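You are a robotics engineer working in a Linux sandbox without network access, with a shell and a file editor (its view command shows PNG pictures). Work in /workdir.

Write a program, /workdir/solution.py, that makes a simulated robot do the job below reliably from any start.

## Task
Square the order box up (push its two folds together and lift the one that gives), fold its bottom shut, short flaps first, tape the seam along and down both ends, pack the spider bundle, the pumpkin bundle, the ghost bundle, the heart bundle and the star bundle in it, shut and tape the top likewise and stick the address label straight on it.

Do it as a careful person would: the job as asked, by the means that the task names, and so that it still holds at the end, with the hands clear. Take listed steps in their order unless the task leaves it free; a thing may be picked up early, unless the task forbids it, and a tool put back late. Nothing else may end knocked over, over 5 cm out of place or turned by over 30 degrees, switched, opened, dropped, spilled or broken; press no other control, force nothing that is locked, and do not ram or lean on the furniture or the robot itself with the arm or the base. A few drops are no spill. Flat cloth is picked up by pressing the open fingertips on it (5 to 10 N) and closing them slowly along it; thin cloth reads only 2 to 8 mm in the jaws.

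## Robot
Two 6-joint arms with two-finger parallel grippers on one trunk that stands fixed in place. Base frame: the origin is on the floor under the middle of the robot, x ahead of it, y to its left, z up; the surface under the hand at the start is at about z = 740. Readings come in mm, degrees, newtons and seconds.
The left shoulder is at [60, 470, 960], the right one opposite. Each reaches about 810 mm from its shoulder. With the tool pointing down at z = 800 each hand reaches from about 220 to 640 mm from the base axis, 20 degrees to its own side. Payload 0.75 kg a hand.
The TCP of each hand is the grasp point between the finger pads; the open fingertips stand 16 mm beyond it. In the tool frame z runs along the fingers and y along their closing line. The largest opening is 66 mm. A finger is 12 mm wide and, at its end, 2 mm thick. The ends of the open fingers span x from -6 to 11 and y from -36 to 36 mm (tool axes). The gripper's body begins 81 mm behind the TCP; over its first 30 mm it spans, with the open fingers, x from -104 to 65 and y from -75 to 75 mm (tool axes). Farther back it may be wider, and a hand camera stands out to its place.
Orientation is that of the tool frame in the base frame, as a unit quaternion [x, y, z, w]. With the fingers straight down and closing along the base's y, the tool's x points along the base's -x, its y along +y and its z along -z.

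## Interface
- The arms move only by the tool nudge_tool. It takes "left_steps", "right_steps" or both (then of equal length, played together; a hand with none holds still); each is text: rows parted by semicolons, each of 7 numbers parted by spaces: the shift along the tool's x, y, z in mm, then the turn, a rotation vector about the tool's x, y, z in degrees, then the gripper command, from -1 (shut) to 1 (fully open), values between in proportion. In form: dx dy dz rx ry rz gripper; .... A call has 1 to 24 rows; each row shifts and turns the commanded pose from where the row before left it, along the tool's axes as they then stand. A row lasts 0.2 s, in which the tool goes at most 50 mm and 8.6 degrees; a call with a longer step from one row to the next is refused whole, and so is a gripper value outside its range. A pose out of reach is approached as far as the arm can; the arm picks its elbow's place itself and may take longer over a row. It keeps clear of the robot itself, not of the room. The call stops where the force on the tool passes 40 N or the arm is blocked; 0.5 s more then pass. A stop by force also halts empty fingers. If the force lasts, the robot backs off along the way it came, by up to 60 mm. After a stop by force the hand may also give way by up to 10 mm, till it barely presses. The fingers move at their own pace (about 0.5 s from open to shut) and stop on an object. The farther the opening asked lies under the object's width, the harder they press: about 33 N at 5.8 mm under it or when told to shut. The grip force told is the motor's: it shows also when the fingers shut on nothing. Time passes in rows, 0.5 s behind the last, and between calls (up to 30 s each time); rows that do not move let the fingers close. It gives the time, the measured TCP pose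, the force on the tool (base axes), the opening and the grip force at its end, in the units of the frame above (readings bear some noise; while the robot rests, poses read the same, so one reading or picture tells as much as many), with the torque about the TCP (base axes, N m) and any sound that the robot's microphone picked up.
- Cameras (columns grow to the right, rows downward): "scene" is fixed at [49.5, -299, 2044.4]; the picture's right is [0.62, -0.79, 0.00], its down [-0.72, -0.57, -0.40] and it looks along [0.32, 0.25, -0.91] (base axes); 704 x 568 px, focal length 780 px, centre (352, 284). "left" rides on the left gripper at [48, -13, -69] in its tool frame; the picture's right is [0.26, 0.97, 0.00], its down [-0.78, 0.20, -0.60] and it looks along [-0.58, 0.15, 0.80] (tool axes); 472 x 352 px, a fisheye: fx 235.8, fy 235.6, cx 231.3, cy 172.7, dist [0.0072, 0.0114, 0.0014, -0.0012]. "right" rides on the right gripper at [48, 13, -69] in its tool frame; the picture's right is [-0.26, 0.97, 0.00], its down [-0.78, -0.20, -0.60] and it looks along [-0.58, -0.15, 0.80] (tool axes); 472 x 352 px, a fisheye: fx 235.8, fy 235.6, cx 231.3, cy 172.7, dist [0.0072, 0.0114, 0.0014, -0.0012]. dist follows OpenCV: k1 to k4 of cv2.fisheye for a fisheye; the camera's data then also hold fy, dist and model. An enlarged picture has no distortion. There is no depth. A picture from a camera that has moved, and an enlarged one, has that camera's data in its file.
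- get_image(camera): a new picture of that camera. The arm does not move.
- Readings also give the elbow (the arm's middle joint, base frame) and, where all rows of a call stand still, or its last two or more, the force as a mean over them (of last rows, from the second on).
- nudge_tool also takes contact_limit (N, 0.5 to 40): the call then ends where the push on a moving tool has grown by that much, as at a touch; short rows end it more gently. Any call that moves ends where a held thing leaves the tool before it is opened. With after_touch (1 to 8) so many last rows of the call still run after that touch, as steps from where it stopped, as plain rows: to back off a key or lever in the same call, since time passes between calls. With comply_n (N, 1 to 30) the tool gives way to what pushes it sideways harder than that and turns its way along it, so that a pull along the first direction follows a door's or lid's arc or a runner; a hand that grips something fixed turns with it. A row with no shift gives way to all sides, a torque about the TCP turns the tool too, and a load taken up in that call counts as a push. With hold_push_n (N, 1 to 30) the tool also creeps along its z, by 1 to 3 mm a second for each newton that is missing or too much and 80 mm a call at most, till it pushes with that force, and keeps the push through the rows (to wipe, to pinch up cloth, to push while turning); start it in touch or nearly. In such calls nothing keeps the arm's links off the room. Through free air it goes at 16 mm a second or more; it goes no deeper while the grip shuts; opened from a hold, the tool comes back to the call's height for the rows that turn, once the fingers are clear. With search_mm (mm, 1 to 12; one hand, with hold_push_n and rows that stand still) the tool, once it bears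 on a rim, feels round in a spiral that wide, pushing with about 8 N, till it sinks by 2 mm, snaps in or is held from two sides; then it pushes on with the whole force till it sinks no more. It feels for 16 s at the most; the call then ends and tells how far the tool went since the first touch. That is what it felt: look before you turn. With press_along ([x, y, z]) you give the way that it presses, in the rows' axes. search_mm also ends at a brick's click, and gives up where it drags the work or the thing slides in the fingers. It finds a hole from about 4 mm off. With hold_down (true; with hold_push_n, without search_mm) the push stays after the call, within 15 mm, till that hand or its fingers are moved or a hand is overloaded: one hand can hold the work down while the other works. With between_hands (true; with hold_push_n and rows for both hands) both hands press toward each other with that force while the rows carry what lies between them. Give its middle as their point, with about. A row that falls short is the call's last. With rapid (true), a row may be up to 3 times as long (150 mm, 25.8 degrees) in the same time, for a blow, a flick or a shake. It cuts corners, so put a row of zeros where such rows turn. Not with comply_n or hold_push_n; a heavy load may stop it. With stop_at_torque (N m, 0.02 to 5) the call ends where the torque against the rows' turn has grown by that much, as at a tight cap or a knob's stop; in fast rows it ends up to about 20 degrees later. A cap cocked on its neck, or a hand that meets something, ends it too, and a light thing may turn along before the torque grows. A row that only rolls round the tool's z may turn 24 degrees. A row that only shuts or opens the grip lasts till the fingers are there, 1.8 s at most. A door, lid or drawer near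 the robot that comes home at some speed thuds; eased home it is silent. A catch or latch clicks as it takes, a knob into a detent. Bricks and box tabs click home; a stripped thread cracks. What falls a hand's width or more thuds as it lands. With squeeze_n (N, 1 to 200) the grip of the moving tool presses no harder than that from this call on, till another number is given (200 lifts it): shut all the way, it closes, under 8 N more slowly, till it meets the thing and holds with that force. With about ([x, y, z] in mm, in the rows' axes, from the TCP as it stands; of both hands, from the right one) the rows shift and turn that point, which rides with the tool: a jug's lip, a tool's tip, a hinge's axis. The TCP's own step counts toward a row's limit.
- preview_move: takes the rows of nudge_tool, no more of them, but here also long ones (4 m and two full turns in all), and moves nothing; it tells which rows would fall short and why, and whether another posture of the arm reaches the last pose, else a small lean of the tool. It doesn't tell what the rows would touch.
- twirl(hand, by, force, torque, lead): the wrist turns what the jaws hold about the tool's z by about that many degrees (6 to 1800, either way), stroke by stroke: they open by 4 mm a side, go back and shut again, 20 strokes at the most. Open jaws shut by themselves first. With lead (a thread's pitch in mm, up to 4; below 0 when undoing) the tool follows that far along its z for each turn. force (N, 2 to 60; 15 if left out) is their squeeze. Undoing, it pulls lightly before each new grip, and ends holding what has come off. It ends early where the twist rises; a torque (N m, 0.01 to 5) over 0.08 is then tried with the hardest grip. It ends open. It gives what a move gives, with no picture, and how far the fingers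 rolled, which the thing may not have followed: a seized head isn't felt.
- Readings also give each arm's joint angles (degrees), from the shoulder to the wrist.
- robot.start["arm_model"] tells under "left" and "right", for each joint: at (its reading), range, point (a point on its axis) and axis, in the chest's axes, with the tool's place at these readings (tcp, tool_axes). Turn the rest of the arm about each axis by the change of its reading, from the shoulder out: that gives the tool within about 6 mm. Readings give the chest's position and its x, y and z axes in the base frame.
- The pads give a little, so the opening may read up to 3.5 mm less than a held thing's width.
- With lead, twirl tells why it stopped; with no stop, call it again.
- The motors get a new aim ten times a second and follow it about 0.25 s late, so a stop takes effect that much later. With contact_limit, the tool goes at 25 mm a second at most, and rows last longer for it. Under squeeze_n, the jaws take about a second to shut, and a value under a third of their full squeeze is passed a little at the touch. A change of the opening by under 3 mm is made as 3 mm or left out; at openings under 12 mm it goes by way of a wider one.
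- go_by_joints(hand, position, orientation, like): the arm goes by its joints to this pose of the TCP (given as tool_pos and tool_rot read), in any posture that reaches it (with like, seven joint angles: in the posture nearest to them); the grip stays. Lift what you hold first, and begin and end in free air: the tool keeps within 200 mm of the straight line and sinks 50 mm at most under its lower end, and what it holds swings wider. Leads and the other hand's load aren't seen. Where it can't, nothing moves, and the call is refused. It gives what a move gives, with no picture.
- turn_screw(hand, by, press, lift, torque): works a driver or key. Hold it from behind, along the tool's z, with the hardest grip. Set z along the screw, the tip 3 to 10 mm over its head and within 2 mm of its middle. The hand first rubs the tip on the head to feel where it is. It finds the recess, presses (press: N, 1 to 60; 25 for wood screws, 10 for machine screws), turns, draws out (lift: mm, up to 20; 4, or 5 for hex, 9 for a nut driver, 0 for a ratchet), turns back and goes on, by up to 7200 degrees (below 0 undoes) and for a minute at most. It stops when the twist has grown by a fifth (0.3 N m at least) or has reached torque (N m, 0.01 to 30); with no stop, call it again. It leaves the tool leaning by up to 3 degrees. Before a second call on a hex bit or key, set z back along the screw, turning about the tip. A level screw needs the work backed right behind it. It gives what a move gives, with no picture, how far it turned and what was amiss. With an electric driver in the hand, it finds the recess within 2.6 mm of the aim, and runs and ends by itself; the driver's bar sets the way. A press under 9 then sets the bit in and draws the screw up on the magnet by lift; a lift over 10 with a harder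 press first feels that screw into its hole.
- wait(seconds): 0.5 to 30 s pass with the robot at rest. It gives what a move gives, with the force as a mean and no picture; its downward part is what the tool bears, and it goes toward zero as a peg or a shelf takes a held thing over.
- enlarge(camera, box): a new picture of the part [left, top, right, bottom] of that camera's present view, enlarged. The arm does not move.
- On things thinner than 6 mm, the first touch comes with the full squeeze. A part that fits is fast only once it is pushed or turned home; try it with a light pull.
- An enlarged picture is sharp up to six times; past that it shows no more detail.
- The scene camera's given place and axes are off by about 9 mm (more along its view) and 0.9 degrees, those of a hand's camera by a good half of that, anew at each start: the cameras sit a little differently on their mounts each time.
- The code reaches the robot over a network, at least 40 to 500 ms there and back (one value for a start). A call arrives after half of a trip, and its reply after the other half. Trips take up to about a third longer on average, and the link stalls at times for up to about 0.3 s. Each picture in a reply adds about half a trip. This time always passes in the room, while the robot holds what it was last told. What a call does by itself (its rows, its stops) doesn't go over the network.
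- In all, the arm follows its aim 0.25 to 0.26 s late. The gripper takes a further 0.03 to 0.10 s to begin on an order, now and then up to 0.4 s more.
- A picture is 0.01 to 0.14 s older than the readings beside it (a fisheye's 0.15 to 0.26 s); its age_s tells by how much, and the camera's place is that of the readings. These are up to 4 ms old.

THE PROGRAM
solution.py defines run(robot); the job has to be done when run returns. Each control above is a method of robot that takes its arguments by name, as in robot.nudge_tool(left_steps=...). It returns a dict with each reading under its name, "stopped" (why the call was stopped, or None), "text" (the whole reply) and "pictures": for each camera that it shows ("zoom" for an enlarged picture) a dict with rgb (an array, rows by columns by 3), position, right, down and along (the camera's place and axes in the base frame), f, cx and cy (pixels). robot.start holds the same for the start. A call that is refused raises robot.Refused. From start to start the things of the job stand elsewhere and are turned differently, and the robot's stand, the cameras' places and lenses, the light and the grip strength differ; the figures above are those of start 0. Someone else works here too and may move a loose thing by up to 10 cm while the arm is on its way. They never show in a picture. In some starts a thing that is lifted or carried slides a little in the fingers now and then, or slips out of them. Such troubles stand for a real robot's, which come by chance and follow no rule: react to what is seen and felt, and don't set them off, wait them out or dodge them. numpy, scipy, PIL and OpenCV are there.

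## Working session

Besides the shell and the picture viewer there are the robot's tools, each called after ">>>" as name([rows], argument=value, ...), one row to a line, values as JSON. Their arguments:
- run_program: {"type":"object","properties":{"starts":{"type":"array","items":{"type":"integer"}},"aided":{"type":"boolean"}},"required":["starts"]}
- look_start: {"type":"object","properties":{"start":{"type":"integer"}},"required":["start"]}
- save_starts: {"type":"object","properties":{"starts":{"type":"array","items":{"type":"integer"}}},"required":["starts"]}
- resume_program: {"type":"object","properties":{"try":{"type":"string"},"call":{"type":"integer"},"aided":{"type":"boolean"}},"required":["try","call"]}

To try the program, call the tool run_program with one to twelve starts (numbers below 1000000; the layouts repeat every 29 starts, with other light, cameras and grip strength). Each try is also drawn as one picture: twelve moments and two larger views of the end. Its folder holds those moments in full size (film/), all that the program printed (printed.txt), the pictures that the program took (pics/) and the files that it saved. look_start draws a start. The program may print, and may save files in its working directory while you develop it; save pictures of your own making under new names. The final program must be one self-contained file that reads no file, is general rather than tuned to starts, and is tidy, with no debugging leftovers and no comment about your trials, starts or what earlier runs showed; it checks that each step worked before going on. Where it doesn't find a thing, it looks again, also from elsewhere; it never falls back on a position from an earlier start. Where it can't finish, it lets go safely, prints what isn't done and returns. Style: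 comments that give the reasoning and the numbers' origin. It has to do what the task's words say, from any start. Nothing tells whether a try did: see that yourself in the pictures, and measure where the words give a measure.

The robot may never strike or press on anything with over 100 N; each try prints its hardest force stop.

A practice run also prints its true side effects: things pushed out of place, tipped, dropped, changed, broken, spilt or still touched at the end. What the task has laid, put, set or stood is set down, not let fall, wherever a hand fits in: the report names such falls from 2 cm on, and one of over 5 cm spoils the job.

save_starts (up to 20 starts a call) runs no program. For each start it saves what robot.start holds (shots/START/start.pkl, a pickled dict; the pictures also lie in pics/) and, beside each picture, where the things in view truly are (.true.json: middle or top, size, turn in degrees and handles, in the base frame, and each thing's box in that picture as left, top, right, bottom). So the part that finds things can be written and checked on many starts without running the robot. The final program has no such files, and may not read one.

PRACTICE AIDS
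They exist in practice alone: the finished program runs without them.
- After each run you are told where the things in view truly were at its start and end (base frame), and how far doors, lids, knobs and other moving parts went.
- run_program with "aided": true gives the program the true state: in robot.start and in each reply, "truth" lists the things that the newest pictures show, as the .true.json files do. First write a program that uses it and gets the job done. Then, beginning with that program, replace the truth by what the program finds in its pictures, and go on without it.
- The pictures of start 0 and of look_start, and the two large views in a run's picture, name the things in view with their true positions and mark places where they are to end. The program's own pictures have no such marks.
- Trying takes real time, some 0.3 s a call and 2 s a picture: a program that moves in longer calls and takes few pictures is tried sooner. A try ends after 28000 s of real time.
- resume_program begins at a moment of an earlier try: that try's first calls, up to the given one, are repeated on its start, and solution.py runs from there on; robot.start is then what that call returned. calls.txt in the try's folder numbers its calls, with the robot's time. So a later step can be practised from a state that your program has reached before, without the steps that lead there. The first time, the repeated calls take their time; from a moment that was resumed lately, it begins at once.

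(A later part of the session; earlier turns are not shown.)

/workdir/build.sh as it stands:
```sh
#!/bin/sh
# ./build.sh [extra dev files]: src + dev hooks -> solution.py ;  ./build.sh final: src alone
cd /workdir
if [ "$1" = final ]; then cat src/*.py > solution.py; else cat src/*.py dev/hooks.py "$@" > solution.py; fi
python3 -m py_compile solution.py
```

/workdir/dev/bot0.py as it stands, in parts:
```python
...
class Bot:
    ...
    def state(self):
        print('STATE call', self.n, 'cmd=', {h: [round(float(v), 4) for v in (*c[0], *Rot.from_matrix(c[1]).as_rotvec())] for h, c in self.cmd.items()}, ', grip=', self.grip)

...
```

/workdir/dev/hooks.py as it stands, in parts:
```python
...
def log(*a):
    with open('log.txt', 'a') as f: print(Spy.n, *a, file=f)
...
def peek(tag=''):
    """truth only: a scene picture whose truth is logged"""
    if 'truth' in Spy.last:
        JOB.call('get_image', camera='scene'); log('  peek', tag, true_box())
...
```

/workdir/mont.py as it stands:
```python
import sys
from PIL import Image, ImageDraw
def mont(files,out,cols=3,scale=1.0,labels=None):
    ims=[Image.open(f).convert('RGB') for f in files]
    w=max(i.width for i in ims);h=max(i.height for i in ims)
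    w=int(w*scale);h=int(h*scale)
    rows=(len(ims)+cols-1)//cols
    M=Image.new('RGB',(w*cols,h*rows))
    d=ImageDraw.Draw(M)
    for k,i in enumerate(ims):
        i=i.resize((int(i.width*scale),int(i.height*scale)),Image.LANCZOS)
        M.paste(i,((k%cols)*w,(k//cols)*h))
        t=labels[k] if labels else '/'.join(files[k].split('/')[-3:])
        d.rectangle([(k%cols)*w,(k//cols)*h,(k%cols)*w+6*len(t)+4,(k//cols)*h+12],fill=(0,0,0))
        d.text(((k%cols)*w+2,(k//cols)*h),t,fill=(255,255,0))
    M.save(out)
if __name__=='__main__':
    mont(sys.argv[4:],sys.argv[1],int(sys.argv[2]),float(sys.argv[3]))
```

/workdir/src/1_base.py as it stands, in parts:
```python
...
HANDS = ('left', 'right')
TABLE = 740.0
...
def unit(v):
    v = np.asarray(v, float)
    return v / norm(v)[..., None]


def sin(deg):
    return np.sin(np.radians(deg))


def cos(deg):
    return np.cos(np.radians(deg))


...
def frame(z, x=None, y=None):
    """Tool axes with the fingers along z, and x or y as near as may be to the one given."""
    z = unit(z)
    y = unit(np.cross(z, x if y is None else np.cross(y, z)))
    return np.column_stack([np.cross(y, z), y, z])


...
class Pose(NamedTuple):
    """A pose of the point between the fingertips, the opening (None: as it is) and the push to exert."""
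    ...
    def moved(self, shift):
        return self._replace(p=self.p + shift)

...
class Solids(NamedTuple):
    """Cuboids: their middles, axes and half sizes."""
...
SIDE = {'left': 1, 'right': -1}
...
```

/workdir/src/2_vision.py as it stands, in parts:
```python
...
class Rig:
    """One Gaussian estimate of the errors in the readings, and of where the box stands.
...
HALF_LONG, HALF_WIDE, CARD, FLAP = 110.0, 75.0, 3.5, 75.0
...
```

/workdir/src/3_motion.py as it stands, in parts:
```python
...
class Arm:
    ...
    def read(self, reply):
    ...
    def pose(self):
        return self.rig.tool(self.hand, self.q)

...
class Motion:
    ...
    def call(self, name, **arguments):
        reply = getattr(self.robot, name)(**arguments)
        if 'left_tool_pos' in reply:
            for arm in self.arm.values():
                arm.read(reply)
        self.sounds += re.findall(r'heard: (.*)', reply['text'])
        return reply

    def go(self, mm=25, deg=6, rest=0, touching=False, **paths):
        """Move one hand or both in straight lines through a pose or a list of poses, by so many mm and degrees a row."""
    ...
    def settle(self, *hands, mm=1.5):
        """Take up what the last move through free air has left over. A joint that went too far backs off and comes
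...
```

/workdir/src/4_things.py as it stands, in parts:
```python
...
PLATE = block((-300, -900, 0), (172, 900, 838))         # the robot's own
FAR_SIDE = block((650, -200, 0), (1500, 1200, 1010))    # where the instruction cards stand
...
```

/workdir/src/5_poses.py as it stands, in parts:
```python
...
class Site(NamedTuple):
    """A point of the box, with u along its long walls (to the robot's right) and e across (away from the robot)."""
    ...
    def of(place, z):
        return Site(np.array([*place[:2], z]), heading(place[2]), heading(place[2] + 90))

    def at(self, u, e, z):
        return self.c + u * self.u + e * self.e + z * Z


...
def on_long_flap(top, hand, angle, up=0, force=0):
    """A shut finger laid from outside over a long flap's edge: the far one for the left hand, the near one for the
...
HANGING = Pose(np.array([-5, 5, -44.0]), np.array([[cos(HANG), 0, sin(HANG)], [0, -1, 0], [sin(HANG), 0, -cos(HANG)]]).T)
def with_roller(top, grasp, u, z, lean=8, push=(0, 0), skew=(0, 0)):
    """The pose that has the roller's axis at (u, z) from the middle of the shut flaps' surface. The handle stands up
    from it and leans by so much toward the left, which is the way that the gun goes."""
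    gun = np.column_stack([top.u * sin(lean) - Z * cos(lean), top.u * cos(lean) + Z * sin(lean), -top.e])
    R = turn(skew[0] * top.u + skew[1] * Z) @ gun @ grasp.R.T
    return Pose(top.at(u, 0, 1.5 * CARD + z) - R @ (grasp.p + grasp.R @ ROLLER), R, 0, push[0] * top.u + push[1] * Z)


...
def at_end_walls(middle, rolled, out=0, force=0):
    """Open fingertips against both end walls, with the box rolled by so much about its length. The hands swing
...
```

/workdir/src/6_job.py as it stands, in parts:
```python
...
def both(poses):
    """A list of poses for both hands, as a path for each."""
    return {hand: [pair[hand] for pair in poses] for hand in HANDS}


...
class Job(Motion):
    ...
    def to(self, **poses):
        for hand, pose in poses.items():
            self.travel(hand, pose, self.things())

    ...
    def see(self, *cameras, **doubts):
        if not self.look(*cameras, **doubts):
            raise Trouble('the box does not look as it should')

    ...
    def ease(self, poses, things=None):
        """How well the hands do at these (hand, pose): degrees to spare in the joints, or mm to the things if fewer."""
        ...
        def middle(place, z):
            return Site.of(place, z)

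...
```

```bash
cd /workdir && cat > dev/q9.py <<'E'
exec(open('/workdir/dev/off.py').read())
job=state('runs/055*/state_184*'); job.rig=Rig()
near=Solids.of([PLATE,FAR_SIDE])
def ev(place,h):
    top=Site.of(place,TABLE+h)
    hold=job.ease([('left',f(top,u)) for f in (across_seam,beside_seam) for u in (0,50)],near)
    ll=job.ease([(hand, on_long_flap(top, hand, 90)) for hand in HANDS],near)
    far=job.ease([('right',with_roller(top,HANGING,*p)) for p in ((150,30),(140,-50,-6))],near)
    best=0
    for l in range(60,97,3):
        if job.ease([('right',with_roller(top,HANGING,*p)) for p in ((-140,15,l),(-125,-45,l))],near)>10: best=l
        else: break
    return '%3d %3d %3d l%2d'%(hold,ll,far,best)
for h in (163.5,91):
  print('H',h)
  for yaw in (0,-15,-30,-45):
    for x in (340,380,420,460):
        print('%3d %d'%(yaw,x),' | '.join(ev((x,y,yaw),h) for y in (-50,-100,-150,-200)))
E
python3 dev/q9.py
```

```text
H 163.5
  0 340  16  11 -50 l84 | -50  16 -50 l84 | -50  22  15 l84 | -50  23  25 l84
  0 380  20   9 -50 l84 | -50  15 -50 l84 | -50  22 -50 l84 | -50  21 -50 l84
  0 420  23   9 -50 l84 | -50  15 -50 l84 | -50  22 -50 l84 | -50  17 -50 l84
  0 460  12  10 -50 l84 | -50  17 -50 l84 | -50  17 -50 l84 | -50  11 -50 l84
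-15 340  29   4  24 l84 |  26   8  35 l84 | -50  13  42 l84 | -50  20  46 l84
-15 380  33   8 -50 l84 |  24  11  14 l84 | -50  16  25 l84 | -50  23  31 l84
-15 420  32  12 -50 l84 |  17  14 -50 l84 | -50  19 -50 l84 | -50  24 -50 l84
-15 460  28  16 -50 l84 | -50  18 -50 l84 | -50  23 -50 l84 | -50  19 -50 l84
-30 340  34  18  43 l75 |  34  18  51 l84 |  23  20  54 l84 | -50  24  56 l84
-30 380  32  22  31 l81 |  30  22  40 l84 |  16  24  47 l84 | -50  28  51 l84
-30 420  31  26  12 l81 |  22  27  26 l84 | -50  29  34 l84 | -50  25  38 l84
-30 460  23  31 -50 l84 | -50  31 -50 l84 | -50  29  12 l84 | -50  19  18 l84
-45 340  20  13  38 l 0 |  25  16  40 l 0 | -50  21  43 l72 | -50  27  48 l84
-45 380  19  17  41 l 0 |   7  20  43 l 0 | -50  25  46 l78 | -50  26  49 l84
-45 420  10  22  35 l 0 | -50  24  44 l 0 | -50  28  49 l78 | -50  20  52 l84
-45 460 -50  26  19 l 0 | -50  28  30 l 0 | -50  24  38 l81 | -50   9  42 l84
H 91
  0 340   7  -1 -50 l69 |   9   9  20 l69 | -50  14  31 l69 | -50  18  35 l69
  0 380  11   2 -50 l69 |   7   7 -50 l69 | -50  13   6 l69 | -50  16  19 l69
  0 420  15   0 -50 l69 | -50   6 -50 l69 | -50  13 -50 l69 | -50  13 -50 l69
  0 460  14   0 -50 l69 | -50   7 -50 l69 | -50  15 -50 l69 | -50   8 -50 l69
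-15 340  21  -1  34 l69 |  21  -2  39 l69 |   7   3  43 l69 | -50  11  46 l69
-15 380  25   1  20 l69 |  19   1  30 l69 | -50   6  35 l69 | -50  13  37 l69
-15 420  26   5 -50 l69 |  16   6   5 l69 | -50  10  13 l69 | -50  17  26 l69
-15 460  22   9 -50 l69 |  11  10 -50 l69 | -50  14 -50 l69 | -50  14 -50 l69
-30 340  27  14  39 l69 |  28  12  39 l69 |  18  13  41 l69 | -50  16  44 l69
-30 380  25  17  40 l69 |  24  16  43 l69 |  15  17  44 l69 | -50  20  46 l69
-30 420  24  21  30 l69 |  18  21  35 l69 |   5  22  39 l69 | -50  19  41 l69
-30 460  18  25  -8 l69 |   9  25  -3 l69 | -50  23  24 l69 | -50  14  32 l69
-45 340  12  11  26 l 0 |  18  15  29 l 0 |  10  20  32 l69 | -50  24  36 l69
-45 380  11  13  30 l 0 |  13  17  32 l 0 | -50  22  35 l69 | -50  20  38 l69
-45 420  11  16  34 l 0 | -50  20  36 l 0 | -50  24  38 l69 | -50  15  40 l69
-45 460 -50  20  26 l 0 | -50  23  35 l 0 | -50  18  41 l69 | -50   7  43 l69
```

```bash
cd /workdir && ./lg 057 60 '^$' 250; ls runs/057*/film runs/057*/pics | tr '\n' ' '
```

```text
278 resumed /workdir/runs/056_start12/state_278_466.5.pkl
278 ===== 16 turn
279 to/travel l [226 18 921] err [-1.3 -0.4 5.1] F [2 -4 -1] w 66 q [81 11 112 -49 37 76]
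282 to/travel r [470 -181 915] err [-1.5 -0. -1. ] F [-8 -3 0] w 66 q [22 46 53 35 101 -120]
285 fit l+r+s ok 254 0.69 s2 [349.5 -81.9 -39.2] shear 92 [90. 90. 90. 90.] | true front [300. -143. 861.] yaw -39.0 tilt 90 bb=90 fb=90 lb=90 l=92 rb=90 r=92
286 turn_over l [247 0 850] err [-0.2 -2.4 4.1] F [-1 3 1] w 66 q [78 22 110 -62 29 90] | r [452 -166 846] err [0.3 -0.4 0.2] F [1 0 1] w 66 q [24 48 63 35 90 -125]
287 turn_over/settle l [248 1 846] err [0.8 -0.6 -0.1] F [-1 3 1] w 66 q [78 23 110 -63 29 91]
288 turn_over l [258 -11 846] err [-0.3 -3. 0.4] F [-14 15 1] w 66 q [77 25 107 -60 29 85] | r [435 -158 842] err [-5.4 -2.2 -4.1] F [16 -10 -2] w 66 q [25 47 67 36 88 -125]
289 peek front [297. -143. 862.] yaw -41.0 tilt 90 bb=90 fb=90 lb=90 l=92 rb=90 r=92
291 turn_over l [392 -31 917] err [-14.6 -17.4 6.7] F [-4 4 0] w 66 q [46 35 74 42 53 -76] | r [371 -234 918] err [-2.7 12.5 7.9] F [3 0 -1] w 66 q [18 1 126 55 47 -103]
292 peek front [315. -110. 861.] yaw -60.0 tilt 90 bb=90 b=88 fb=90 lb=90 l=92 rb=90 r=92
294 turn_over l [384 -23 942] err [-7.2 -11.9 16.6] F [6 -3 6] w 65 q [37 44 89 107 75 -47] | r [358 -238 926] err [-0.4 5.9 1. ] F [3 0 -4] w 66 q [3 25 134 95 87 -71]
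295 peek front [228. -78. 860.] yaw -79.0 tilt 89 bb=90 b=88 fb=90 lb=90 l=92 rb=90 r=92
297 turn_over l [392 -29 947] err [-14.7 -15.8 7. ] F [-4 3 0] w 66 q [43 32 78 55 53 93] | r [370 -236 948] err [-3.7 10.6 7.9] F [-3 -1 0] w 66 q [13 -1 128 66 53 67]
298 peek front [211. -96. 856.] yaw -76.0 tilt 88 bb=90 b=88 fb=90 lb=90 l=92 rb=90 r=92
299 turn_over l [381 -113 908] err [10.8 -30. 108.2] F [-3 9 38] w 66 q [53 38 80 80 27 83] | r [384 -302 808] err [-6. 14.8 7.6] F [-3 0 2] w 66 q [0 28 122 63 61 34]
300 peek front [214. -107. 857.] yaw -75.0 tilt 88 bb=90 b=88 fb=90 lb=90 rb=90 rt=8 r=92
301 STOP stopped in row 3 (left hand): the force on the tool passed its limit at 44 N (the readings are from after the stop); the commanded pose is now the mea
301 turn_over l [381 -110 911] err [0. 0. 0.] F [-3 3 2] w 66 q [53 38 81 81 27 82] | r [387 -307 807] err [0. 0. 0.] F [1 0 0] w 66 q [-1 28 122 63 61 34]
301 FAILED turn Stopped('stopped in row 3 (left hand): the force on the tool passed its limit at 44 N (the readings are from after the stop); the commanded pose is now the measured one') [('turn_over', 1570), ('go', 741), ('play', 1634), ('play', 764
runs/057_start12/film: 00_344s.png 01_363s.png 02_384s.png 03_405s.png 04_426s.png 05_451s.png 06_491s.png 07_498s.png 08_505s.png 09_513s.png 10_518s.png 11_519s.png  runs/057_start12/pics: 330_left.json 330_left.png 331_right.json 331_right.png 332_zoom.json 332_zoom.png 336_scene.json 336_scene.png 339_scene.json 339_scene.png 342_scene.json 342_scene.png 345_scene.json 345_scene.png 347_scene.json 347_scene.png 
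```

```bash
cd /workdir && python3 - <<'E'
import cv2, numpy as np
ims=[cv2.imread('runs/057_start12/pics/%s.png'%n) for n in ('336_scene','339_scene')]
ims=[cv2.resize(i[130:430,170:520],None,fx=2,fy=2,interpolation=cv2.INTER_CUBIC) for i in ims]
a=np.hstack(ims); b=np.hstack([cv2.imread('runs/057_start12/pics/%s.png'%n) for n in ('330_left','331_right')])
b=np.pad(b,((0,0),(0,a.shape[1]-b.shape[1]),(0,0)))
cv2.imwrite('v/a.png',np.vstack([a,b]))
E
```

```text
(no output)
```

View /workdir/v/a.png

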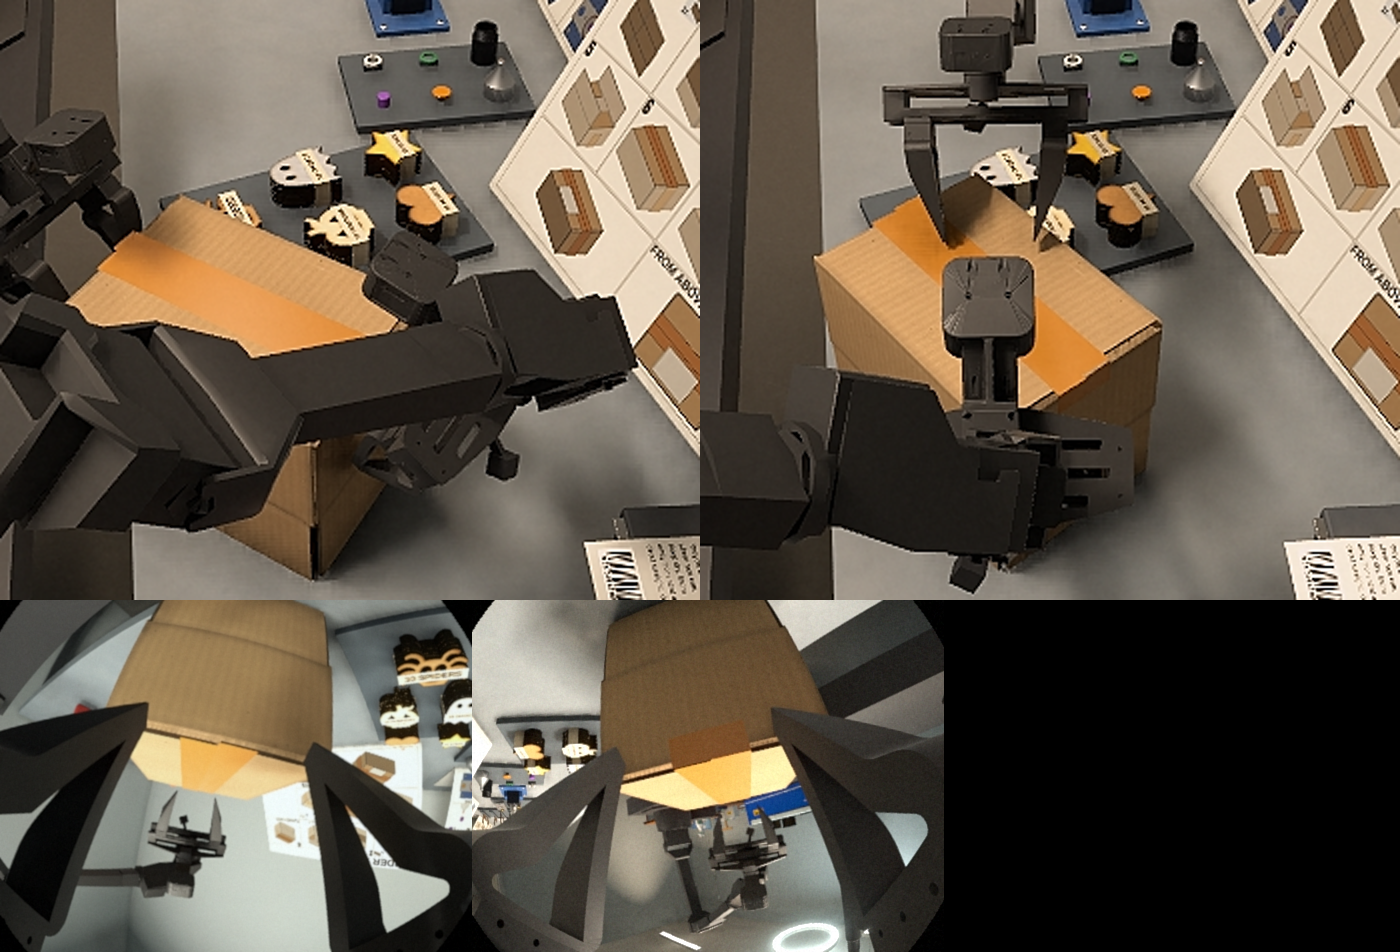

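```bash
cd /workdir && cat > dev/s.py <<'E'
def walls(middle, slope, gap, out=0, force=0, up=0):
    return {hand: Pose(middle.at(-side * (HALF_LONG + CARD + 4 + out), 0, up),
                       frame(side * middle.u * cos(slope) - Z * sin(slope), x=-Z), gap, side * force * middle.u)
            for hand, side in SIDE.items()}
def turn_over(self):
    z = self.box.middle(self.place)[2]
    self.to(**{hand: pose.moved(70 * Z) for hand, pose in at_end_walls(Site.of(self.place, z), 0, 40).items()})
    self.see('left', 'right', 'scene', moved=(6, 2), flaps=1)
    for slope,gap,F in ((50,66,13),(30,66,13),(50,0,13),(30,0,13),(50,66,6)):
        m=Site.of(self.place, z)
        self.go(**walls(m,slope,gap,15))
        self.settle(*HANDS)
        self.go(mm=4, touching=True, rest=2, **both([walls(m,slope,gap,0,f) for f in (0, F)]))
        peek(str((slope,gap,F)))
        self.go(mm=5, touching=True, rest=2, **walls(m,slope,gap,0,F,25))
        peek('up')
        self.go(mm=5, touching=True, rest=2, **walls(m,slope,gap,0,F,0))
        self.go(mm=5, touching=True, **walls(m,slope,gap,15))
        self.see('scene', moved=(10, 4), flaps=1)
Job.turn_over=turn_over
E
./build.sh dev/s.py
```

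```text
(no output)
```

>>> resume_program(try="060_start12", call=280, aided=true)

```text
start 12: the program ran to its end; ended at 553 s after 57 calls; force stops 0; side effects: none; picture: runs/062_start12/film.png
truly, at the start (base frame, mm): order box middle [480.0, -113.0, 742.0], turned -96.0 degrees; spider bundle middle [350.0, 157.0, 769.0], turned 104.0 degrees; order box inside top [440.0, -109.0, 818.0], turned -96.0 degrees; pumpkin bundle middle [450.0, 133.0, 769.0], turned 104.0 degrees; ghost bundle middle [428.0, 224.0, 769.0], turned 104.0 degrees; heart bundle middle [543.0, 155.0, 769.0], turned 104.0 degrees; star bundle middle [520.0, 246.0, 769.0], turned 104.0 degrees; address label middle [610.0, -295.0, 815.0], turned -96.0 degrees; order picking board middle [442.0, 179.0, 747.0], turned 104.0 degrees; order box left bottom flap middle [404.0, -70.0, 748.0], turned to 0.0 degrees (shut 90.0, open 0.0); order box front bottom flap middle [396.0, -105.0, 742.0], turned to 0.0 degrees (shut 90.0, open 0.0); order box left wall middle [483.0, -78.0, 748.0], turned to 2.0 degrees (shut 90.0, open 0.0); order box back bottom flap middle [381.0, -254.0, 751.0], turned to 0.0 degrees (shut 90.0, open 0.0); order box right bottom flap middle [382.0, -289.0, 744.0], turned to -0.0 degrees (shut 90.0, open 0.0); order box back wall middle [465.0, -262.0, 751.0], turned to 178.0 degrees (shut 90.0, open 0.0); order box left top flap middle [563.0, -86.0, 748.0], turned to 0.0 degrees (shut 90.0, open 0.0)
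truly, at the end (base frame, mm): order box middle [288.0, -130.0, 861.0], turned -46.0 degrees; spider bundle middle [350.0, 157.0, 769.0], turned 104.0 degrees; order box inside top [343.0, -77.0, 901.0], turned -46.0 degrees; pumpkin bundle middle [450.0, 133.0, 769.0], turned 104.0 degrees; ghost bundle middle [428.0, 224.0, 769.0], turned 104.0 degrees; heart bundle middle [543.0, 155.0, 769.0], turned 104.0 degrees; star bundle middle [520.0, 246.0, 769.0], turned 104.0 degrees; address label middle [610.0, -295.0, 815.0], turned -96.0 degrees; order box left wall middle [264.0, 5.0, 861.0], turned to 91.6 degrees (shut 90.0, open 0.0); order box right wall middle [420.0, -155.0, 861.0], turned to 91.6 degrees (shut 90.0, open 0.0); order box right bottom flap middle [392.0, -129.0, 903.0], turned to 89.7 degrees (shut 90.0, open 0.0); order box left bottom flap middle [291.0, -21.0, 903.0], turned to 89.7 degrees (shut 90.0, open 0.0); order box left top flap middle [264.0, 5.0, 782.0], turned to -0.0 degrees (shut 90.0, open 0.0); order box right top flap middle [419.0, -155.0, 782.0], turned to 0.0 degrees (shut 90.0, open 0.0); order box back bottom flap middle [368.0, -47.0, 907.0], turned to 90.0 degrees (shut 90.0, open 0.0); order box front bottom flap middle [315.0, -103.0, 907.0], turned to 90.0 degrees (shut 90.0, open 0.0)
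truly, parts that move: order box left bottom flap turns from 90 (shut) to 0 (open) degrees: 0 at the start, 0 to 90 on the way, 89.7 at the end; order box front bottom flap turns from 90 (shut) to 0 (open) degrees: 0 at the start, 0 to 90.2 on the way, 90 at the end; order box left wall turns from 90 (shut) to 0 (open) degrees: 2 at the start, 2 to 91.6 on the way, 91.6 at the end; order box back bottom flap turns from 90 (shut) to 0 (open) degrees: 0 at the start, 0 to 90.3 on the way, 90 at the end; order box right bottom flap turns from 90 (shut) to 0 (open) degrees: -0 at the start, -0 to 90 on the way, 89.7 at the end; order box back wall turns from 90 (shut) to 0 (open) degrees: 178 at the start, 88.4 to 178 on the way, 88.4 at the end; order box left top flap turns from 90 (shut) to 0 (open) degrees: 0 at the start, 0 to 0 on the way, -0 at the end; order box right wall turns from 90 (shut) to 0 (open) degrees: 91.5 at the start, 91.5 to 91.6 on the way, 91.6 at the end
mismatch [-0.1 -0.1  0.2] 469.4
280 resumed /workdir/runs/060_start12/state_280_469.4.pkl
17@337 DONE
```

```bash
cd /workdir; ./lg 062 80 settle 190 | sed 's/ q \[[^]]*\]//g; s/ bb=.*//'; python3 mont.py v/a.png 2 1.0 runs/062*/pics/*_left.png runs/062*/pics/*_right.png
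```

```text
280 resumed /workdir/runs/060_start12/state_280_469.4.pkl
280 ===== 16 turn
281 to/travel l [225 16 920] err [-1.8 -1.5 3.8] F [1 -4 -1] w 66
284 to/travel r [472 -180 915] err [0. -0.3 -0.3] F [-7 -3 -2] w 66
287 fit l+r+s ok 252 0.73 s2 [349.1 -82.1 -39.1] shear 91 [90. 90. 90. 90.] | true front [300. -143. 861.] yaw -39.0 tilt 90
288 turn_over l [246 0 864] err [-0.7 -1.6 3.7] F [-1 3 2] w 66 | r [450 -166 856] err [-1.7 -0. -4.5] F [3 1 1] w 66
292 turn_over l [257 -11 863] err [-0.4 -3. 2.2] F [-14 16 1] w 66 | r [437 -157 861] err [-3.8 -0.6 0.6] F [18 -8 -2] w 66
293 peek (50, 66, 13) front [297. -142. 861.] yaw -40.0 tilt 90
294 turn_over l [258 -11 885] err [-0.1 -2.5 -0.6] F [-12 9 -3] w 66 | r [437 -157 886] err [-3.7 -1.2 0.7] F [12 -9 -4] w 66
295 peek up front [298. -142. 861.] yaw -41.0 tilt 90
296 turn_over l [257 -10 864] err [-0.7 -2.3 3.3] F [-11 7 2] w 66 | r [436 -157 866] err [-4.5 -1.1 5.2] F [13 -8 1] w 66
297 turn_over l [246 4 858] err [0.2 2.7 -2.5] F [2 -4 -1] w 66 | r [453 -164 866] err [0.8 1.2 5.5] F [-6 -3 0] w 66
298 fit s ok 83 0.76 s1 [346.3 -79.8 -40. ] shear 91 [90. 90. 90. 90.] | true front [296. -141. 861.] yaw -40.0 tilt 90
299 turn_over l [246 8 861] err [1.4 2.8 0.1] F [1 0 2] w 66 | r [450 -165 865] err [1.9 0.3 4.7] F [-8 -1 1] w 66
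303 turn_over l [258 -8 865] err [1.6 -3.5 4.6] F [-13 15 1] w 66 | r [432 -158 857] err [-4.1 -2.3 -3.5] F [20 -9 -1] w 66
304 peek (30, 66, 13) front [295. -141. 863.] yaw -41.0 tilt 90
305 turn_over l [260 -7 892] err [3.3 -3.2 6. ] F [-12 9 -2] w 66 | r [433 -159 881] err [-3.7 -3.5 -4.6] F [10 -10 -2] w 66
306 peek up front [295. -142. 863.] yaw -41.0 tilt 90
307 turn_over l [258 -7 867] err [1.8 -2.7 6.6] F [-12 8 2] w 66 | r [431 -158 861] err [-5.3 -2.8 0.1] F [11 -9 2] w 66
308 turn_over l [245 7 860] err [0.5 1.2 -1. ] F [1 -4 -4] w 66 | r [447 -165 860] err [-1. 0.2 -0.2] F [-8 -2 0] w 66
309 fit s ok 91 0.82 s1 [343.2 -81.3 -40.8] shear 92 [90. 90. 90. 90.] | true front [293. -141. 861.] yaw -40.0 tilt 90
310 turn_over l [243 5 861] err [-0. -0.4 0.7] F [-1 -1 -2] w 0 | r [440 -169 855] err [-3.1 -0.8 -5.3] F [7 3 -1] w 0
312 turn_over l [254 -10 864] err [-0.5 -5. 3.1] F [-14 14 1] w 0 | r [428 -161 862] err [-4. -2.7 1.4] F [13 -11 -2] w 0
313 peek (50, 0, 13) front [293. -139. 861.] yaw -42.0 tilt 90
314 turn_over l [254 -10 889] err [-0.7 -5.2 3.5] F [-10 8 -3] w 0 | r [429 -161 886] err [-3.5 -2.5 0.2] F [12 -9 -2] w 0
315 peek up front [293. -139. 861.] yaw -42.0 tilt 90
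316 turn_over l [253 -11 866] err [-1.6 -6.3 5.1] F [-12 9 2] w 0 | r [428 -161 865] err [-4.1 -2.5 4.7] F [14 -10 2] w 0
317 turn_over l [243 6 859] err [0.5 0.9 -1.9] F [2 -3 -3] w 0 | r [445 -167 865] err [1.5 0.7 4.6] F [-3 -1 0] w 0
318 fit s ok 84 0.75 s1 [343.1 -78.3 -42.1] shear 92 [90. 90. 90. 90.] | true front [291. -138. 861.] yaw -42.0 tilt 90
319 turn_over l [245 11 860] err [0.6 0.8 -0.2] F [1 0 1] w 0 | r [444 -167 865] err [2.7 -0. 4.6] F [-7 -2 2] w 0
321 turn_over l [258 -3 865] err [1.7 -3.6 4.8] F [-14 16 2] w 0 | r [426 -159 856] err [-4. -2.2 -4.5] F [18 -10 -3] w 0
322 peek (30, 0, 13) front [291. -135. 864.] yaw -44.0 tilt 90
323 turn_over l [260 -2 890] err [3.7 -2.4 4.7] F [-10 10 -3] w 0 | r [427 -160 881] err [-3.5 -2.9 -4.2] F [10 -10 -3] w 0
324 peek up front [292. -133. 863.] yaw -45.0 tilt 90
325 turn_over l [258 -2 866] err [2.3 -2.6 5.4] F [-11 10 1] w 0 | r [426 -160 860] err [-4.7 -2.5 -0.8] F [11 -10 1] w 0
326 turn_over l [246 11 860] err [1.3 0.8 -0.8] F [1 -4 -3] w 0 | r [441 -167 860] err [-0.2 -0.1 -0.5] F [-6 -1 1] w 0
327 fit s ok 92 0.82 s3 [345. -75.9 -45.2] shear 92 [90. 90. 90. 90.] | true front [290. -131. 861.] yaw -45.0 tilt 90
328 turn_over l [252 19 860] err [0.8 0.8 -1.1] F [-1 -1 -3] w 66 | r [437 -171 855] err [-1.6 -1.2 -5.4] F [7 2 -2] w 66
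330 turn_over l [262 4 862] err [-0. -3.3 1.6] F [-6 10 1] w 66 | r [426 -159 861] err [-2. -0. -0.] F [12 -3 -2] w 66
331 peek (50, 66, 6) front [289. -130. 861.] yaw -47.0 tilt 90
332 turn_over l [263 5 888] err [0.4 -2.6 1.8] F [-4 3 -3] w 66 | r [426 -159 886] err [-1.7 -0.1 0.6] F [4 -4 -3] w 66
333 peek up front [289. -130. 861.] yaw -46.0 tilt 90
334 turn_over l [262 6 862] err [-0. -1.9 1.1] F [-4 4 2] w 66 | r [425 -159 866] err [-2.3 0.4 5.2] F [6 -4 2] w 66
335 turn_over l [253 20 859] err [1.1 1.5 -2.1] F [2 -4 -2] w 66 | r [439 -169 866] err [0.3 1.3 5.4] F [-6 -1 0] w 66
336 fit s ok 75 0.79 s1 [344.5 -74. -46.1] shear 92 [90. 90. 91. 90.] | true front [288. -130. 861.] yaw -46.0 tilt 90
```

```bash
cd /workdir && python3 mont.py v/b.png 2 1.0 runs/062*/pics/*_left.png runs/062*/pics/*_right.png; cat > dev/s.py <<'E'
def walls(middle, slope, gap, kind, z, out=0, force=0, up=0):
    P={}
    for hand, side in SIDE.items():
        d=side * middle.u * cos(slope) - Z * sin(slope)
        R=frame(d,x=Z) if kind=='cube' else frame(d,x=-Z) if kind=='d405' else frame(d,x=-middle.e)
        p=middle.at(-side * (HALF_LONG + CARD + 2 + out), 0, up+z)
        if kind=='y': p=p+gap/2*R[:,1]*np.sign(R[2,1])
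        P[hand]=Pose(p,R,gap,side*force*middle.u)
    return P
def turn_over(self):
    z = self.box.middle(self.place)[2]
    for slope,gap,kind,dz in ((30,66,'cube',10),(12,66,'cube',20),(12,66,'d405',20),(40,66,'y',15),(30,0,'y',10)):
      try:
        m=Site.of(self.place, z); F=10
        self.to(**walls(m,slope,gap,kind,dz,40,0,50))
        self.go(**walls(m,slope,gap,kind,dz,15))
        self.go(mm=4, touching=True, rest=2, **both([walls(m,slope,gap,kind,dz,0,f) for f in (0, F)]))
        peek(str((slope,gap,kind)))
        self.go(mm=5, touching=True, rest=2, **walls(m,slope,gap,kind,dz,0,F,18))
        peek('up')
        self.go(mm=5, touching=True, rest=2, **walls(m,slope,gap,kind,dz,0,F,0))
        self.go(mm=5, touching=True, **walls(m,slope,gap,kind,dz,15))
        self.go(**walls(m,slope,gap,kind,dz,40,0,50))
        self.see('scene', moved=(10, 4), flaps=1)
      except Trouble as e: log('peek',repr(e))
Job.turn_over=turn_over
E
./build.sh dev/s.py
```

```text
(no output)
```

>>> resume_program(try="060_start12", call=280, aided=true)

```text
start 12: the program ran to its end; ended at 538 s after 31 calls; force stops 0; side effects: none; picture: runs/063_start12/film.png
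truly, at the start (base frame, mm): order box middle [480.0, -113.0, 742.0], turned -96.0 degrees; spider bundle middle [350.0, 157.0, 769.0], turned 104.0 degrees; order box inside top [440.0, -109.0, 818.0], turned -96.0 degrees; pumpkin bundle middle [450.0, 133.0, 769.0], turned 104.0 degrees; ghost bundle middle [428.0, 224.0, 769.0], turned 104.0 degrees; heart bundle middle [543.0, 155.0, 769.0], turned 104.0 degrees; star bundle middle [520.0, 246.0, 769.0], turned 104.0 degrees; address label middle [610.0, -295.0, 815.0], turned -96.0 degrees; order picking board middle [442.0, 179.0, 747.0], turned 104.0 degrees; order box left bottom flap middle [404.0, -70.0, 748.0], turned to 0.0 degrees (shut 90.0, open 0.0); order box front bottom flap middle [396.0, -105.0, 742.0], turned to 0.0 degrees (shut 90.0, open 0.0); order box left wall middle [483.0, -78.0, 748.0], turned to 2.0 degrees (shut 90.0, open 0.0); order box back bottom flap middle [381.0, -254.0, 751.0], turned to 0.0 degrees (shut 90.0, open 0.0); order box right bottom flap middle [382.0, -289.0, 744.0], turned to -0.0 degrees (shut 90.0, open 0.0); order box back wall middle [465.0, -262.0, 751.0], turned to 178.0 degrees (shut 90.0, open 0.0); order box left top flap middle [563.0, -86.0, 748.0], turned to 0.0 degrees (shut 90.0, open 0.0)
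truly, at the end (base frame, mm): order box middle [298.0, -143.0, 861.0], turned -40.0 degrees; spider bundle middle [350.0, 157.0, 769.0], turned 104.0 degrees; order box inside top [347.0, -83.0, 901.0], turned -40.0 degrees; pumpkin bundle middle [450.0, 133.0, 769.0], turned 104.0 degrees; ghost bundle middle [428.0, 224.0, 769.0], turned 104.0 degrees; heart bundle middle [543.0, 155.0, 769.0], turned 104.0 degrees; star bundle middle [520.0, 246.0, 769.0], turned 104.0 degrees; address label middle [610.0, -295.0, 815.0], turned -96.0 degrees; order box left wall middle [260.0, -11.0, 861.0], turned to 91.6 degrees (shut 90.0, open 0.0); order box left bottom flap middle [290.0, -34.0, 903.0], turned to 90.0 degrees (shut 90.0, open 0.0); order box left top flap middle [260.0, -11.0, 782.0], turned to -0.0 degrees (shut 90.0, open 0.0); order box right wall middle [432.0, -153.0, 861.0], turned to 91.6 degrees (shut 90.0, open 0.0); order box right bottom flap middle [402.0, -130.0, 903.0], turned to 90.0 degrees (shut 90.0, open 0.0); order box back bottom flap middle [369.0, -51.0, 907.0], turned to 90.3 degrees (shut 90.0, open 0.0); order box front bottom flap middle [323.0, -113.0, 907.0], turned to 90.1 degrees (shut 90.0, open 0.0); order box back wall middle [393.0, -22.0, 861.0], turned to 88.4 degrees (shut 90.0, open 0.0)
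truly, parts that move: order box left bottom flap turns from 90 (shut) to 0 (open) degrees: 0 at the start, 0 to 90 on the way, 90 at the end; order box front bottom flap turns from 90 (shut) to 0 (open) degrees: 0 at the start, 0 to 90.1 on the way, 90.1 at the end; order box left wall turns from 90 (shut) to 0 (open) degrees: 2 at the start, 2 to 91.6 on the way, 91.6 at the end; order box back bottom flap turns from 90 (shut) to 0 (open) degrees: 0 at the start, 0 to 90.3 on the way, 90.3 at the end; order box right bottom flap turns from 90 (shut) to 0 (open) degrees: -0 at the start, -0 to 90 on the way, 90 at the end; order box back wall turns from 90 (shut) to 0 (open) degrees: 178 at the start, 88.4 to 178 on the way, 88.4 at the end; order box left top flap turns from 90 (shut) to 0 (open) degrees: 0 at the start, 0 to 0 on the way, -0 at the end; order box front top flap turns from 90 (shut) to 0 (open) degrees: 1.1 at the start, 1.1 to 1.1 on the way, 1.1 at the end
mismatch [-0.1 -0.1  0.2] 469.4
280 resumed /workdir/runs/060_start12/state_280_469.4.pkl
17@311 DONE
```

```bash
cd /workdir; ./lg 063 80 settle 190 | sed 's/ q \[[^]]*\]//g; s/ bb=.*//' | grep -B1 -E 'peek|STOP|FAIL' | grep -v '^--'
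```

```text
286 turn_over l [257 -11 871] err [-2.2 -1.9 0.3] F [-15 15 2] w 66 | r [441 -159 871] err [1.6 -4.9 0.1] F [22 -9 -2] w 66
287 peek (30, 66, 'cube') front [299. -143. 861.] yaw -41.0 tilt 90
288 turn_over l [258 -10 888] err [-1.5 -1.3 -0.5] F [-13 10 -3] w 66 | r [441 -159 890] err [1.8 -5.7 0.9] F [11 -9 -2] w 66
289 peek up front [299. -143. 861.] yaw -41.0 tilt 90
297 turn_over l [233 15 920] err [-27.3 22.4 39.1] F [0 2 2] w 66 | r [457 -175 905] err [20.4 -18.4 24.6] F [8 3 -2] w 66
298 peek (12, 66, 'cube') front [298. -143. 861.] yaw -40.0 tilt 90
299 turn_over l [233 15 933] err [-26.9 23.2 34.7] F [-1 -2 -3] w 66 | r [457 -175 919] err [20. -17.6 19.8] F [7 2 -2] w 66
300 peek up front [298. -143. 861.] yaw -40.0 tilt 90
306 to/travel l [228 19 936] err [-1.5 -0.2 5.2] F [0 4 2] w 66
306 peek OutOfReach('the right hand cannot get to [499. -214. 967.]')
306 peek OutOfReach('the left hand cannot get to [246. 6. 951.]')
311 !! stopped in row 4 (right hand): the arm was blocked; the commanded pose is now the measured one
311 STOP stopped in row 4 (right hand): the arm was blocked; the commanded pose is now the measured one
311 turn_over l [248 4 870] err [0. 0. 0.] F [1 0 0] w 0 | r [488 -183 952] err [0. 0. 0.] F [-2 -1 -1] w 0
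311 peek Stopped('stopped in row 4 (right hand): the arm was blocked; the commanded pose is now the measured one')
```

View /workdir/v/b.png

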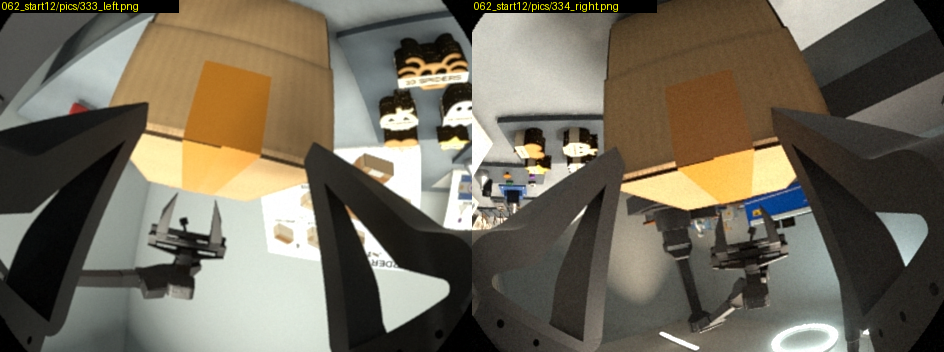

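```bash
cd /workdir
cat > dev/s.py <<'E'
def corners(middle, slope, gap, out=0, force=0, up=0):
    P={}
    diag=unit(113.5*middle.u-78.5*middle.e); bis=unit(middle.u-middle.e)
    for hand, side in SIDE.items():
        R=frame(side*bis*cos(slope) - Z*sin(slope),x=-Z)
        p=middle.at(-side*113.5, side*78.5, up)+side*bis*(gap/2-6*sin(slope)-out)
        P[hand]=Pose(p,R,gap,side*force*diag)
    return P
def turn_over(self):
    z = self.box.middle(self.place)[2]
    for slope,gap in ((40,50),(20,50),(5,50)):
      try:
        m=Site.of(self.place, z); F=10
        if slope==40: self.to(**corners(m,slope,gap,60,0,50))
        self.go(**corners(m,slope,gap,20))
        self.go(mm=4, touching=True, rest=2, **both([corners(m,slope,gap,0,f) for f in (0, F)]))
        peek(str((slope,gap)))
        self.go(mm=5, touching=True, rest=2, **corners(m,slope,gap,0,F,25))
        peek('up')
        self.call('wait',seconds=10)
        peek('later')
        self.go(mm=5, touching=True, rest=2, **corners(m,slope,gap,0,F,0))
        self.go(mm=5, touching=True, **corners(m,slope,gap,25))
        self.see('scene', moved=(10, 4), flaps=1)
      except Trouble as e: log('peek',repr(e))
Job.turn_over=turn_over
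E
./build.sh dev/s.py
```

```text
(no output)
```

>>> resume_program(try="060_start12", call=280, aided=true)

```text
start 12: the program ran to its end; ended at 552 s after 31 calls; force stops 0; side effects: none; picture: runs/064_start12/film.png
truly, at the start (base frame, mm): order box middle [480.0, -113.0, 742.0], turned -96.0 degrees; spider bundle middle [350.0, 157.0, 769.0], turned 104.0 degrees; order box inside top [440.0, -109.0, 818.0], turned -96.0 degrees; pumpkin bundle middle [450.0, 133.0, 769.0], turned 104.0 degrees; ghost bundle middle [428.0, 224.0, 769.0], turned 104.0 degrees; heart bundle middle [543.0, 155.0, 769.0], turned 104.0 degrees; star bundle middle [520.0, 246.0, 769.0], turned 104.0 degrees; address label middle [610.0, -295.0, 815.0], turned -96.0 degrees; order picking board middle [442.0, 179.0, 747.0], turned 104.0 degrees; order box left bottom flap middle [404.0, -70.0, 748.0], turned to 0.0 degrees (shut 90.0, open 0.0); order box front bottom flap middle [396.0, -105.0, 742.0], turned to 0.0 degrees (shut 90.0, open 0.0); order box left wall middle [483.0, -78.0, 748.0], turned to 2.0 degrees (shut 90.0, open 0.0); order box back bottom flap middle [381.0, -254.0, 751.0], turned to 0.0 degrees (shut 90.0, open 0.0); order box right bottom flap middle [382.0, -289.0, 744.0], turned to -0.0 degrees (shut 90.0, open 0.0); order box back wall middle [465.0, -262.0, 751.0], turned to 178.0 degrees (shut 90.0, open 0.0); order box left top flap middle [563.0, -86.0, 748.0], turned to 0.0 degrees (shut 90.0, open 0.0)
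truly, at the end (base frame, mm): order box middle [295.0, -140.0, 861.0], turned -39.0 degrees; spider bundle middle [350.0, 157.0, 769.0], turned 104.0 degrees; order box inside top [344.0, -80.0, 901.0], turned -39.0 degrees; pumpkin bundle middle [450.0, 133.0, 769.0], turned 104.0 degrees; ghost bundle middle [428.0, 224.0, 769.0], turned 104.0 degrees; heart bundle middle [543.0, 155.0, 769.0], turned 104.0 degrees; star bundle middle [520.0, 246.0, 769.0], turned 104.0 degrees; address label middle [610.0, -295.0, 815.0], turned -96.0 degrees; order box right wall middle [429.0, -150.0, 861.0], turned to 91.0 degrees (shut 90.0, open 0.0); order box left wall middle [257.0, -8.0, 861.0], turned to 91.0 degrees (shut 90.0, open 0.0); order box left bottom flap middle [287.0, -32.0, 903.0], turned to 89.7 degrees (shut 90.0, open 0.0); order box right bottom flap middle [399.0, -127.0, 903.0], turned to 89.7 degrees (shut 90.0, open 0.0); order box right top flap middle [429.0, -151.0, 782.0], turned to 0.0 degrees (shut 90.0, open 0.0); order box back wall middle [391.0, -19.0, 861.0], turned to 89.0 degrees (shut 90.0, open 0.0); order box left top flap middle [257.0, -8.0, 782.0], turned to -0.0 degrees (shut 90.0, open 0.0); order box back bottom flap middle [367.0, -49.0, 907.0], turned to 89.9 degrees (shut 90.0, open 0.0)
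truly, parts that move: order box left bottom flap turns from 90 (shut) to 0 (open) degrees: 0 at the start, 0 to 90 on the way, 89.7 at the end; order box front bottom flap turns from 90 (shut) to 0 (open) degrees: 0 at the start, 0 to 90.1 on the way, 90 at the end; order box left wall turns from 90 (shut) to 0 (open) degrees: 2 at the start, 2 to 91.6 on the way, 91 at the end; order box back bottom flap turns from 90 (shut) to 0 (open) degrees: 0 at the start, 0 to 90.3 on the way, 89.9 at the end; order box right bottom flap turns from 90 (shut) to 0 (open) degrees: -0 at the start, -0 to 90 on the way, 89.7 at the end; order box back wall turns from 90 (shut) to 0 (open) degrees: 178 at the start, 88.4 to 178 on the way, 89 at the end; order box left top flap turns from 90 (shut) to 0 (open) degrees: 0 at the start, 0 to 0 on the way, -0 at the end; order box right wall turns from 90 (shut) to 0 (open) degrees: 91.6 at the start, 91 to 91.6 on the way, 91 at the end
mismatch [-0.1 -0.1  0.2] 469.4
280 resumed /workdir/runs/060_start12/state_280_469.4.pkl
17@311 DONE
```

```bash
cd /workdir; ./lg 064 80 settle 190 | sed 's/ bb=.*//' | grep -B1 -E 'peek|STOP|FAIL' | grep -v '^--'
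```

```text
286 turn_over l [310 26 862] err [-1.8 -3.7 0.9] F [-8 15 1] w 51 q [50 21 117 94 27 -119] | r [387 -192 863] err [1.6 0.7 1.9] F [2 -13 0] w 51 q [18 20 117 68 54 -126]
287 peek (40, 50) front [302. -145. 863.] yaw -38.0 tilt 90
288 turn_over l [308 26 886] err [-3.8 -4.6 -0.1] F [-5 10 -3] w 51 q [50 17 116 86 27 -110] | r [386 -192 886] err [0.2 0. 0.3] F [6 -12 -3] w 51 q [18 17 117 65 56 -122]
289 peek up front [300. -145. 887.] yaw -37.0 tilt 90
291 peek later front [302. -146. 889.] yaw -37.0 tilt 90
292 turn_over l [308 25 862] err [-4. -4.9 1.1] F [-5 11 2] w 51 q [50 21 117 94 27 -120] | r [385 -193 862] err [-1.1 -0. 1.5] F [6 -11 1] w 50 q [18 20 118 68 55 -127]
293 STOP stopped in row 3 (right hand): the held thing left the tool; the commanded pose is now the measured one
293 turn_over l [310 36 864] err [0. 0. 0.] F [2 -1 0] w 50 q [49 19 119 96 28 -122] | r [381 -198 861] err [0. 0. 0.] F [1 1 -1] w 50 q [18 20 118 67 56 -128]
293 peek Stopped('stopped in row 3 (right hand): the held thing left the tool; the commanded pose is now the measured one')
295 turn_over l [313 25 863] err [0.9 -2.9 2.6] F [-8 15 3] w 51 q [46 28 124 130 51 -158] | r [390 -191 863] err [4. -0.3 2.3] F [3 -14 0] w 51 q [13 30 119 86 69 -148]
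296 peek (20, 50) front [304. -144. 862.] yaw -38.0 tilt 90
297 turn_over l [311 25 886] err [-1.1 -2.9 -0.1] F [-3 9 -5] w 51 q [46 24 124 127 48 -154] | r [387 -191 888] err [1.6 -0.3 2.4] F [9 -10 -3] w 51 q [13 25 120 84 70 -144]
298 peek up front [301. -144. 887.] yaw -38.0 tilt 91
300 peek later front [299. -143. 888.] yaw -38.0 tilt 91
301 turn_over l [312 25 865] err [-0.3 -3.3 3.8] F [-7 15 2] w 52 q [46 28 124 130 51 -159] | r [390 -191 865] err [4.1 -0. 4.7] F [2 -14 1] w 51 q [13 29 119 86 70 -149]
302 STOP stopped in row 4 (left hand): the held thing left the tool; the commanded pose is now the measured one
302 turn_over l [311 39 863] err [0. 0. 0.] F [0 -1 0] w 50 q [45 27 126 130 53 -160] | r [384 -200 863] err [0. 0. 0.] F [0 0 0] w 50 q [11 29 120 83 71 -149]
302 peek Stopped('stopped in row 4 (left hand): the held thing left the tool; the commanded pose is now the measured one')
304 turn_over l [314 25 862] err [1. -2. 1.5] F [-6 14 2] w 51 q [45 37 124 138 71 -168] | r [391 -190 863] err [5.2 -0.7 1.9] F [4 -12 2] w 51 q [11 39 117 93 83 -158]
305 peek (5, 50) front [304. -144. 862.] yaw -38.0 tilt 90
306 turn_over l [310 26 884] err [-2.5 -1.2 -2.1] F [-2 7 -5] w 51 q [45 33 125 136 69 -166] | r [386 -190 885] err [0.5 -0.5 -0.5] F [8 -8 -4] w 50 q [11 35 119 93 83 -155]
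307 peek up front [300. -143. 884.] yaw -38.0 tilt 90
309 peek later front [298. -142. 884.] yaw -38.0 tilt 90
310 turn_over l [312 25 864] err [-0.9 -1.8 2.9] F [-7 15 4] w 51 q [45 37 124 137 72 -168] | r [389 -189 864] err [3.1 0. 2.8] F [3 -13 3] w 51 q [11 39 118 93 83 -158]
311 STOP stopped in row 4 (left hand): the held thing left the tool; the commanded pose is now the measured one
311 turn_over l [310 38 862] err [0. 0. 0.] F [0 1 1] w 50 q [44 37 126 137 73 -169] | r [381 -197 861] err [0. 0. 0.] F [1 0 0] w 50 q [10 39 118 91 84 -159]
311 peek Stopped('stopped in row 4 (left hand): the held thing left the tool; the commanded pose is now the measured one')
```

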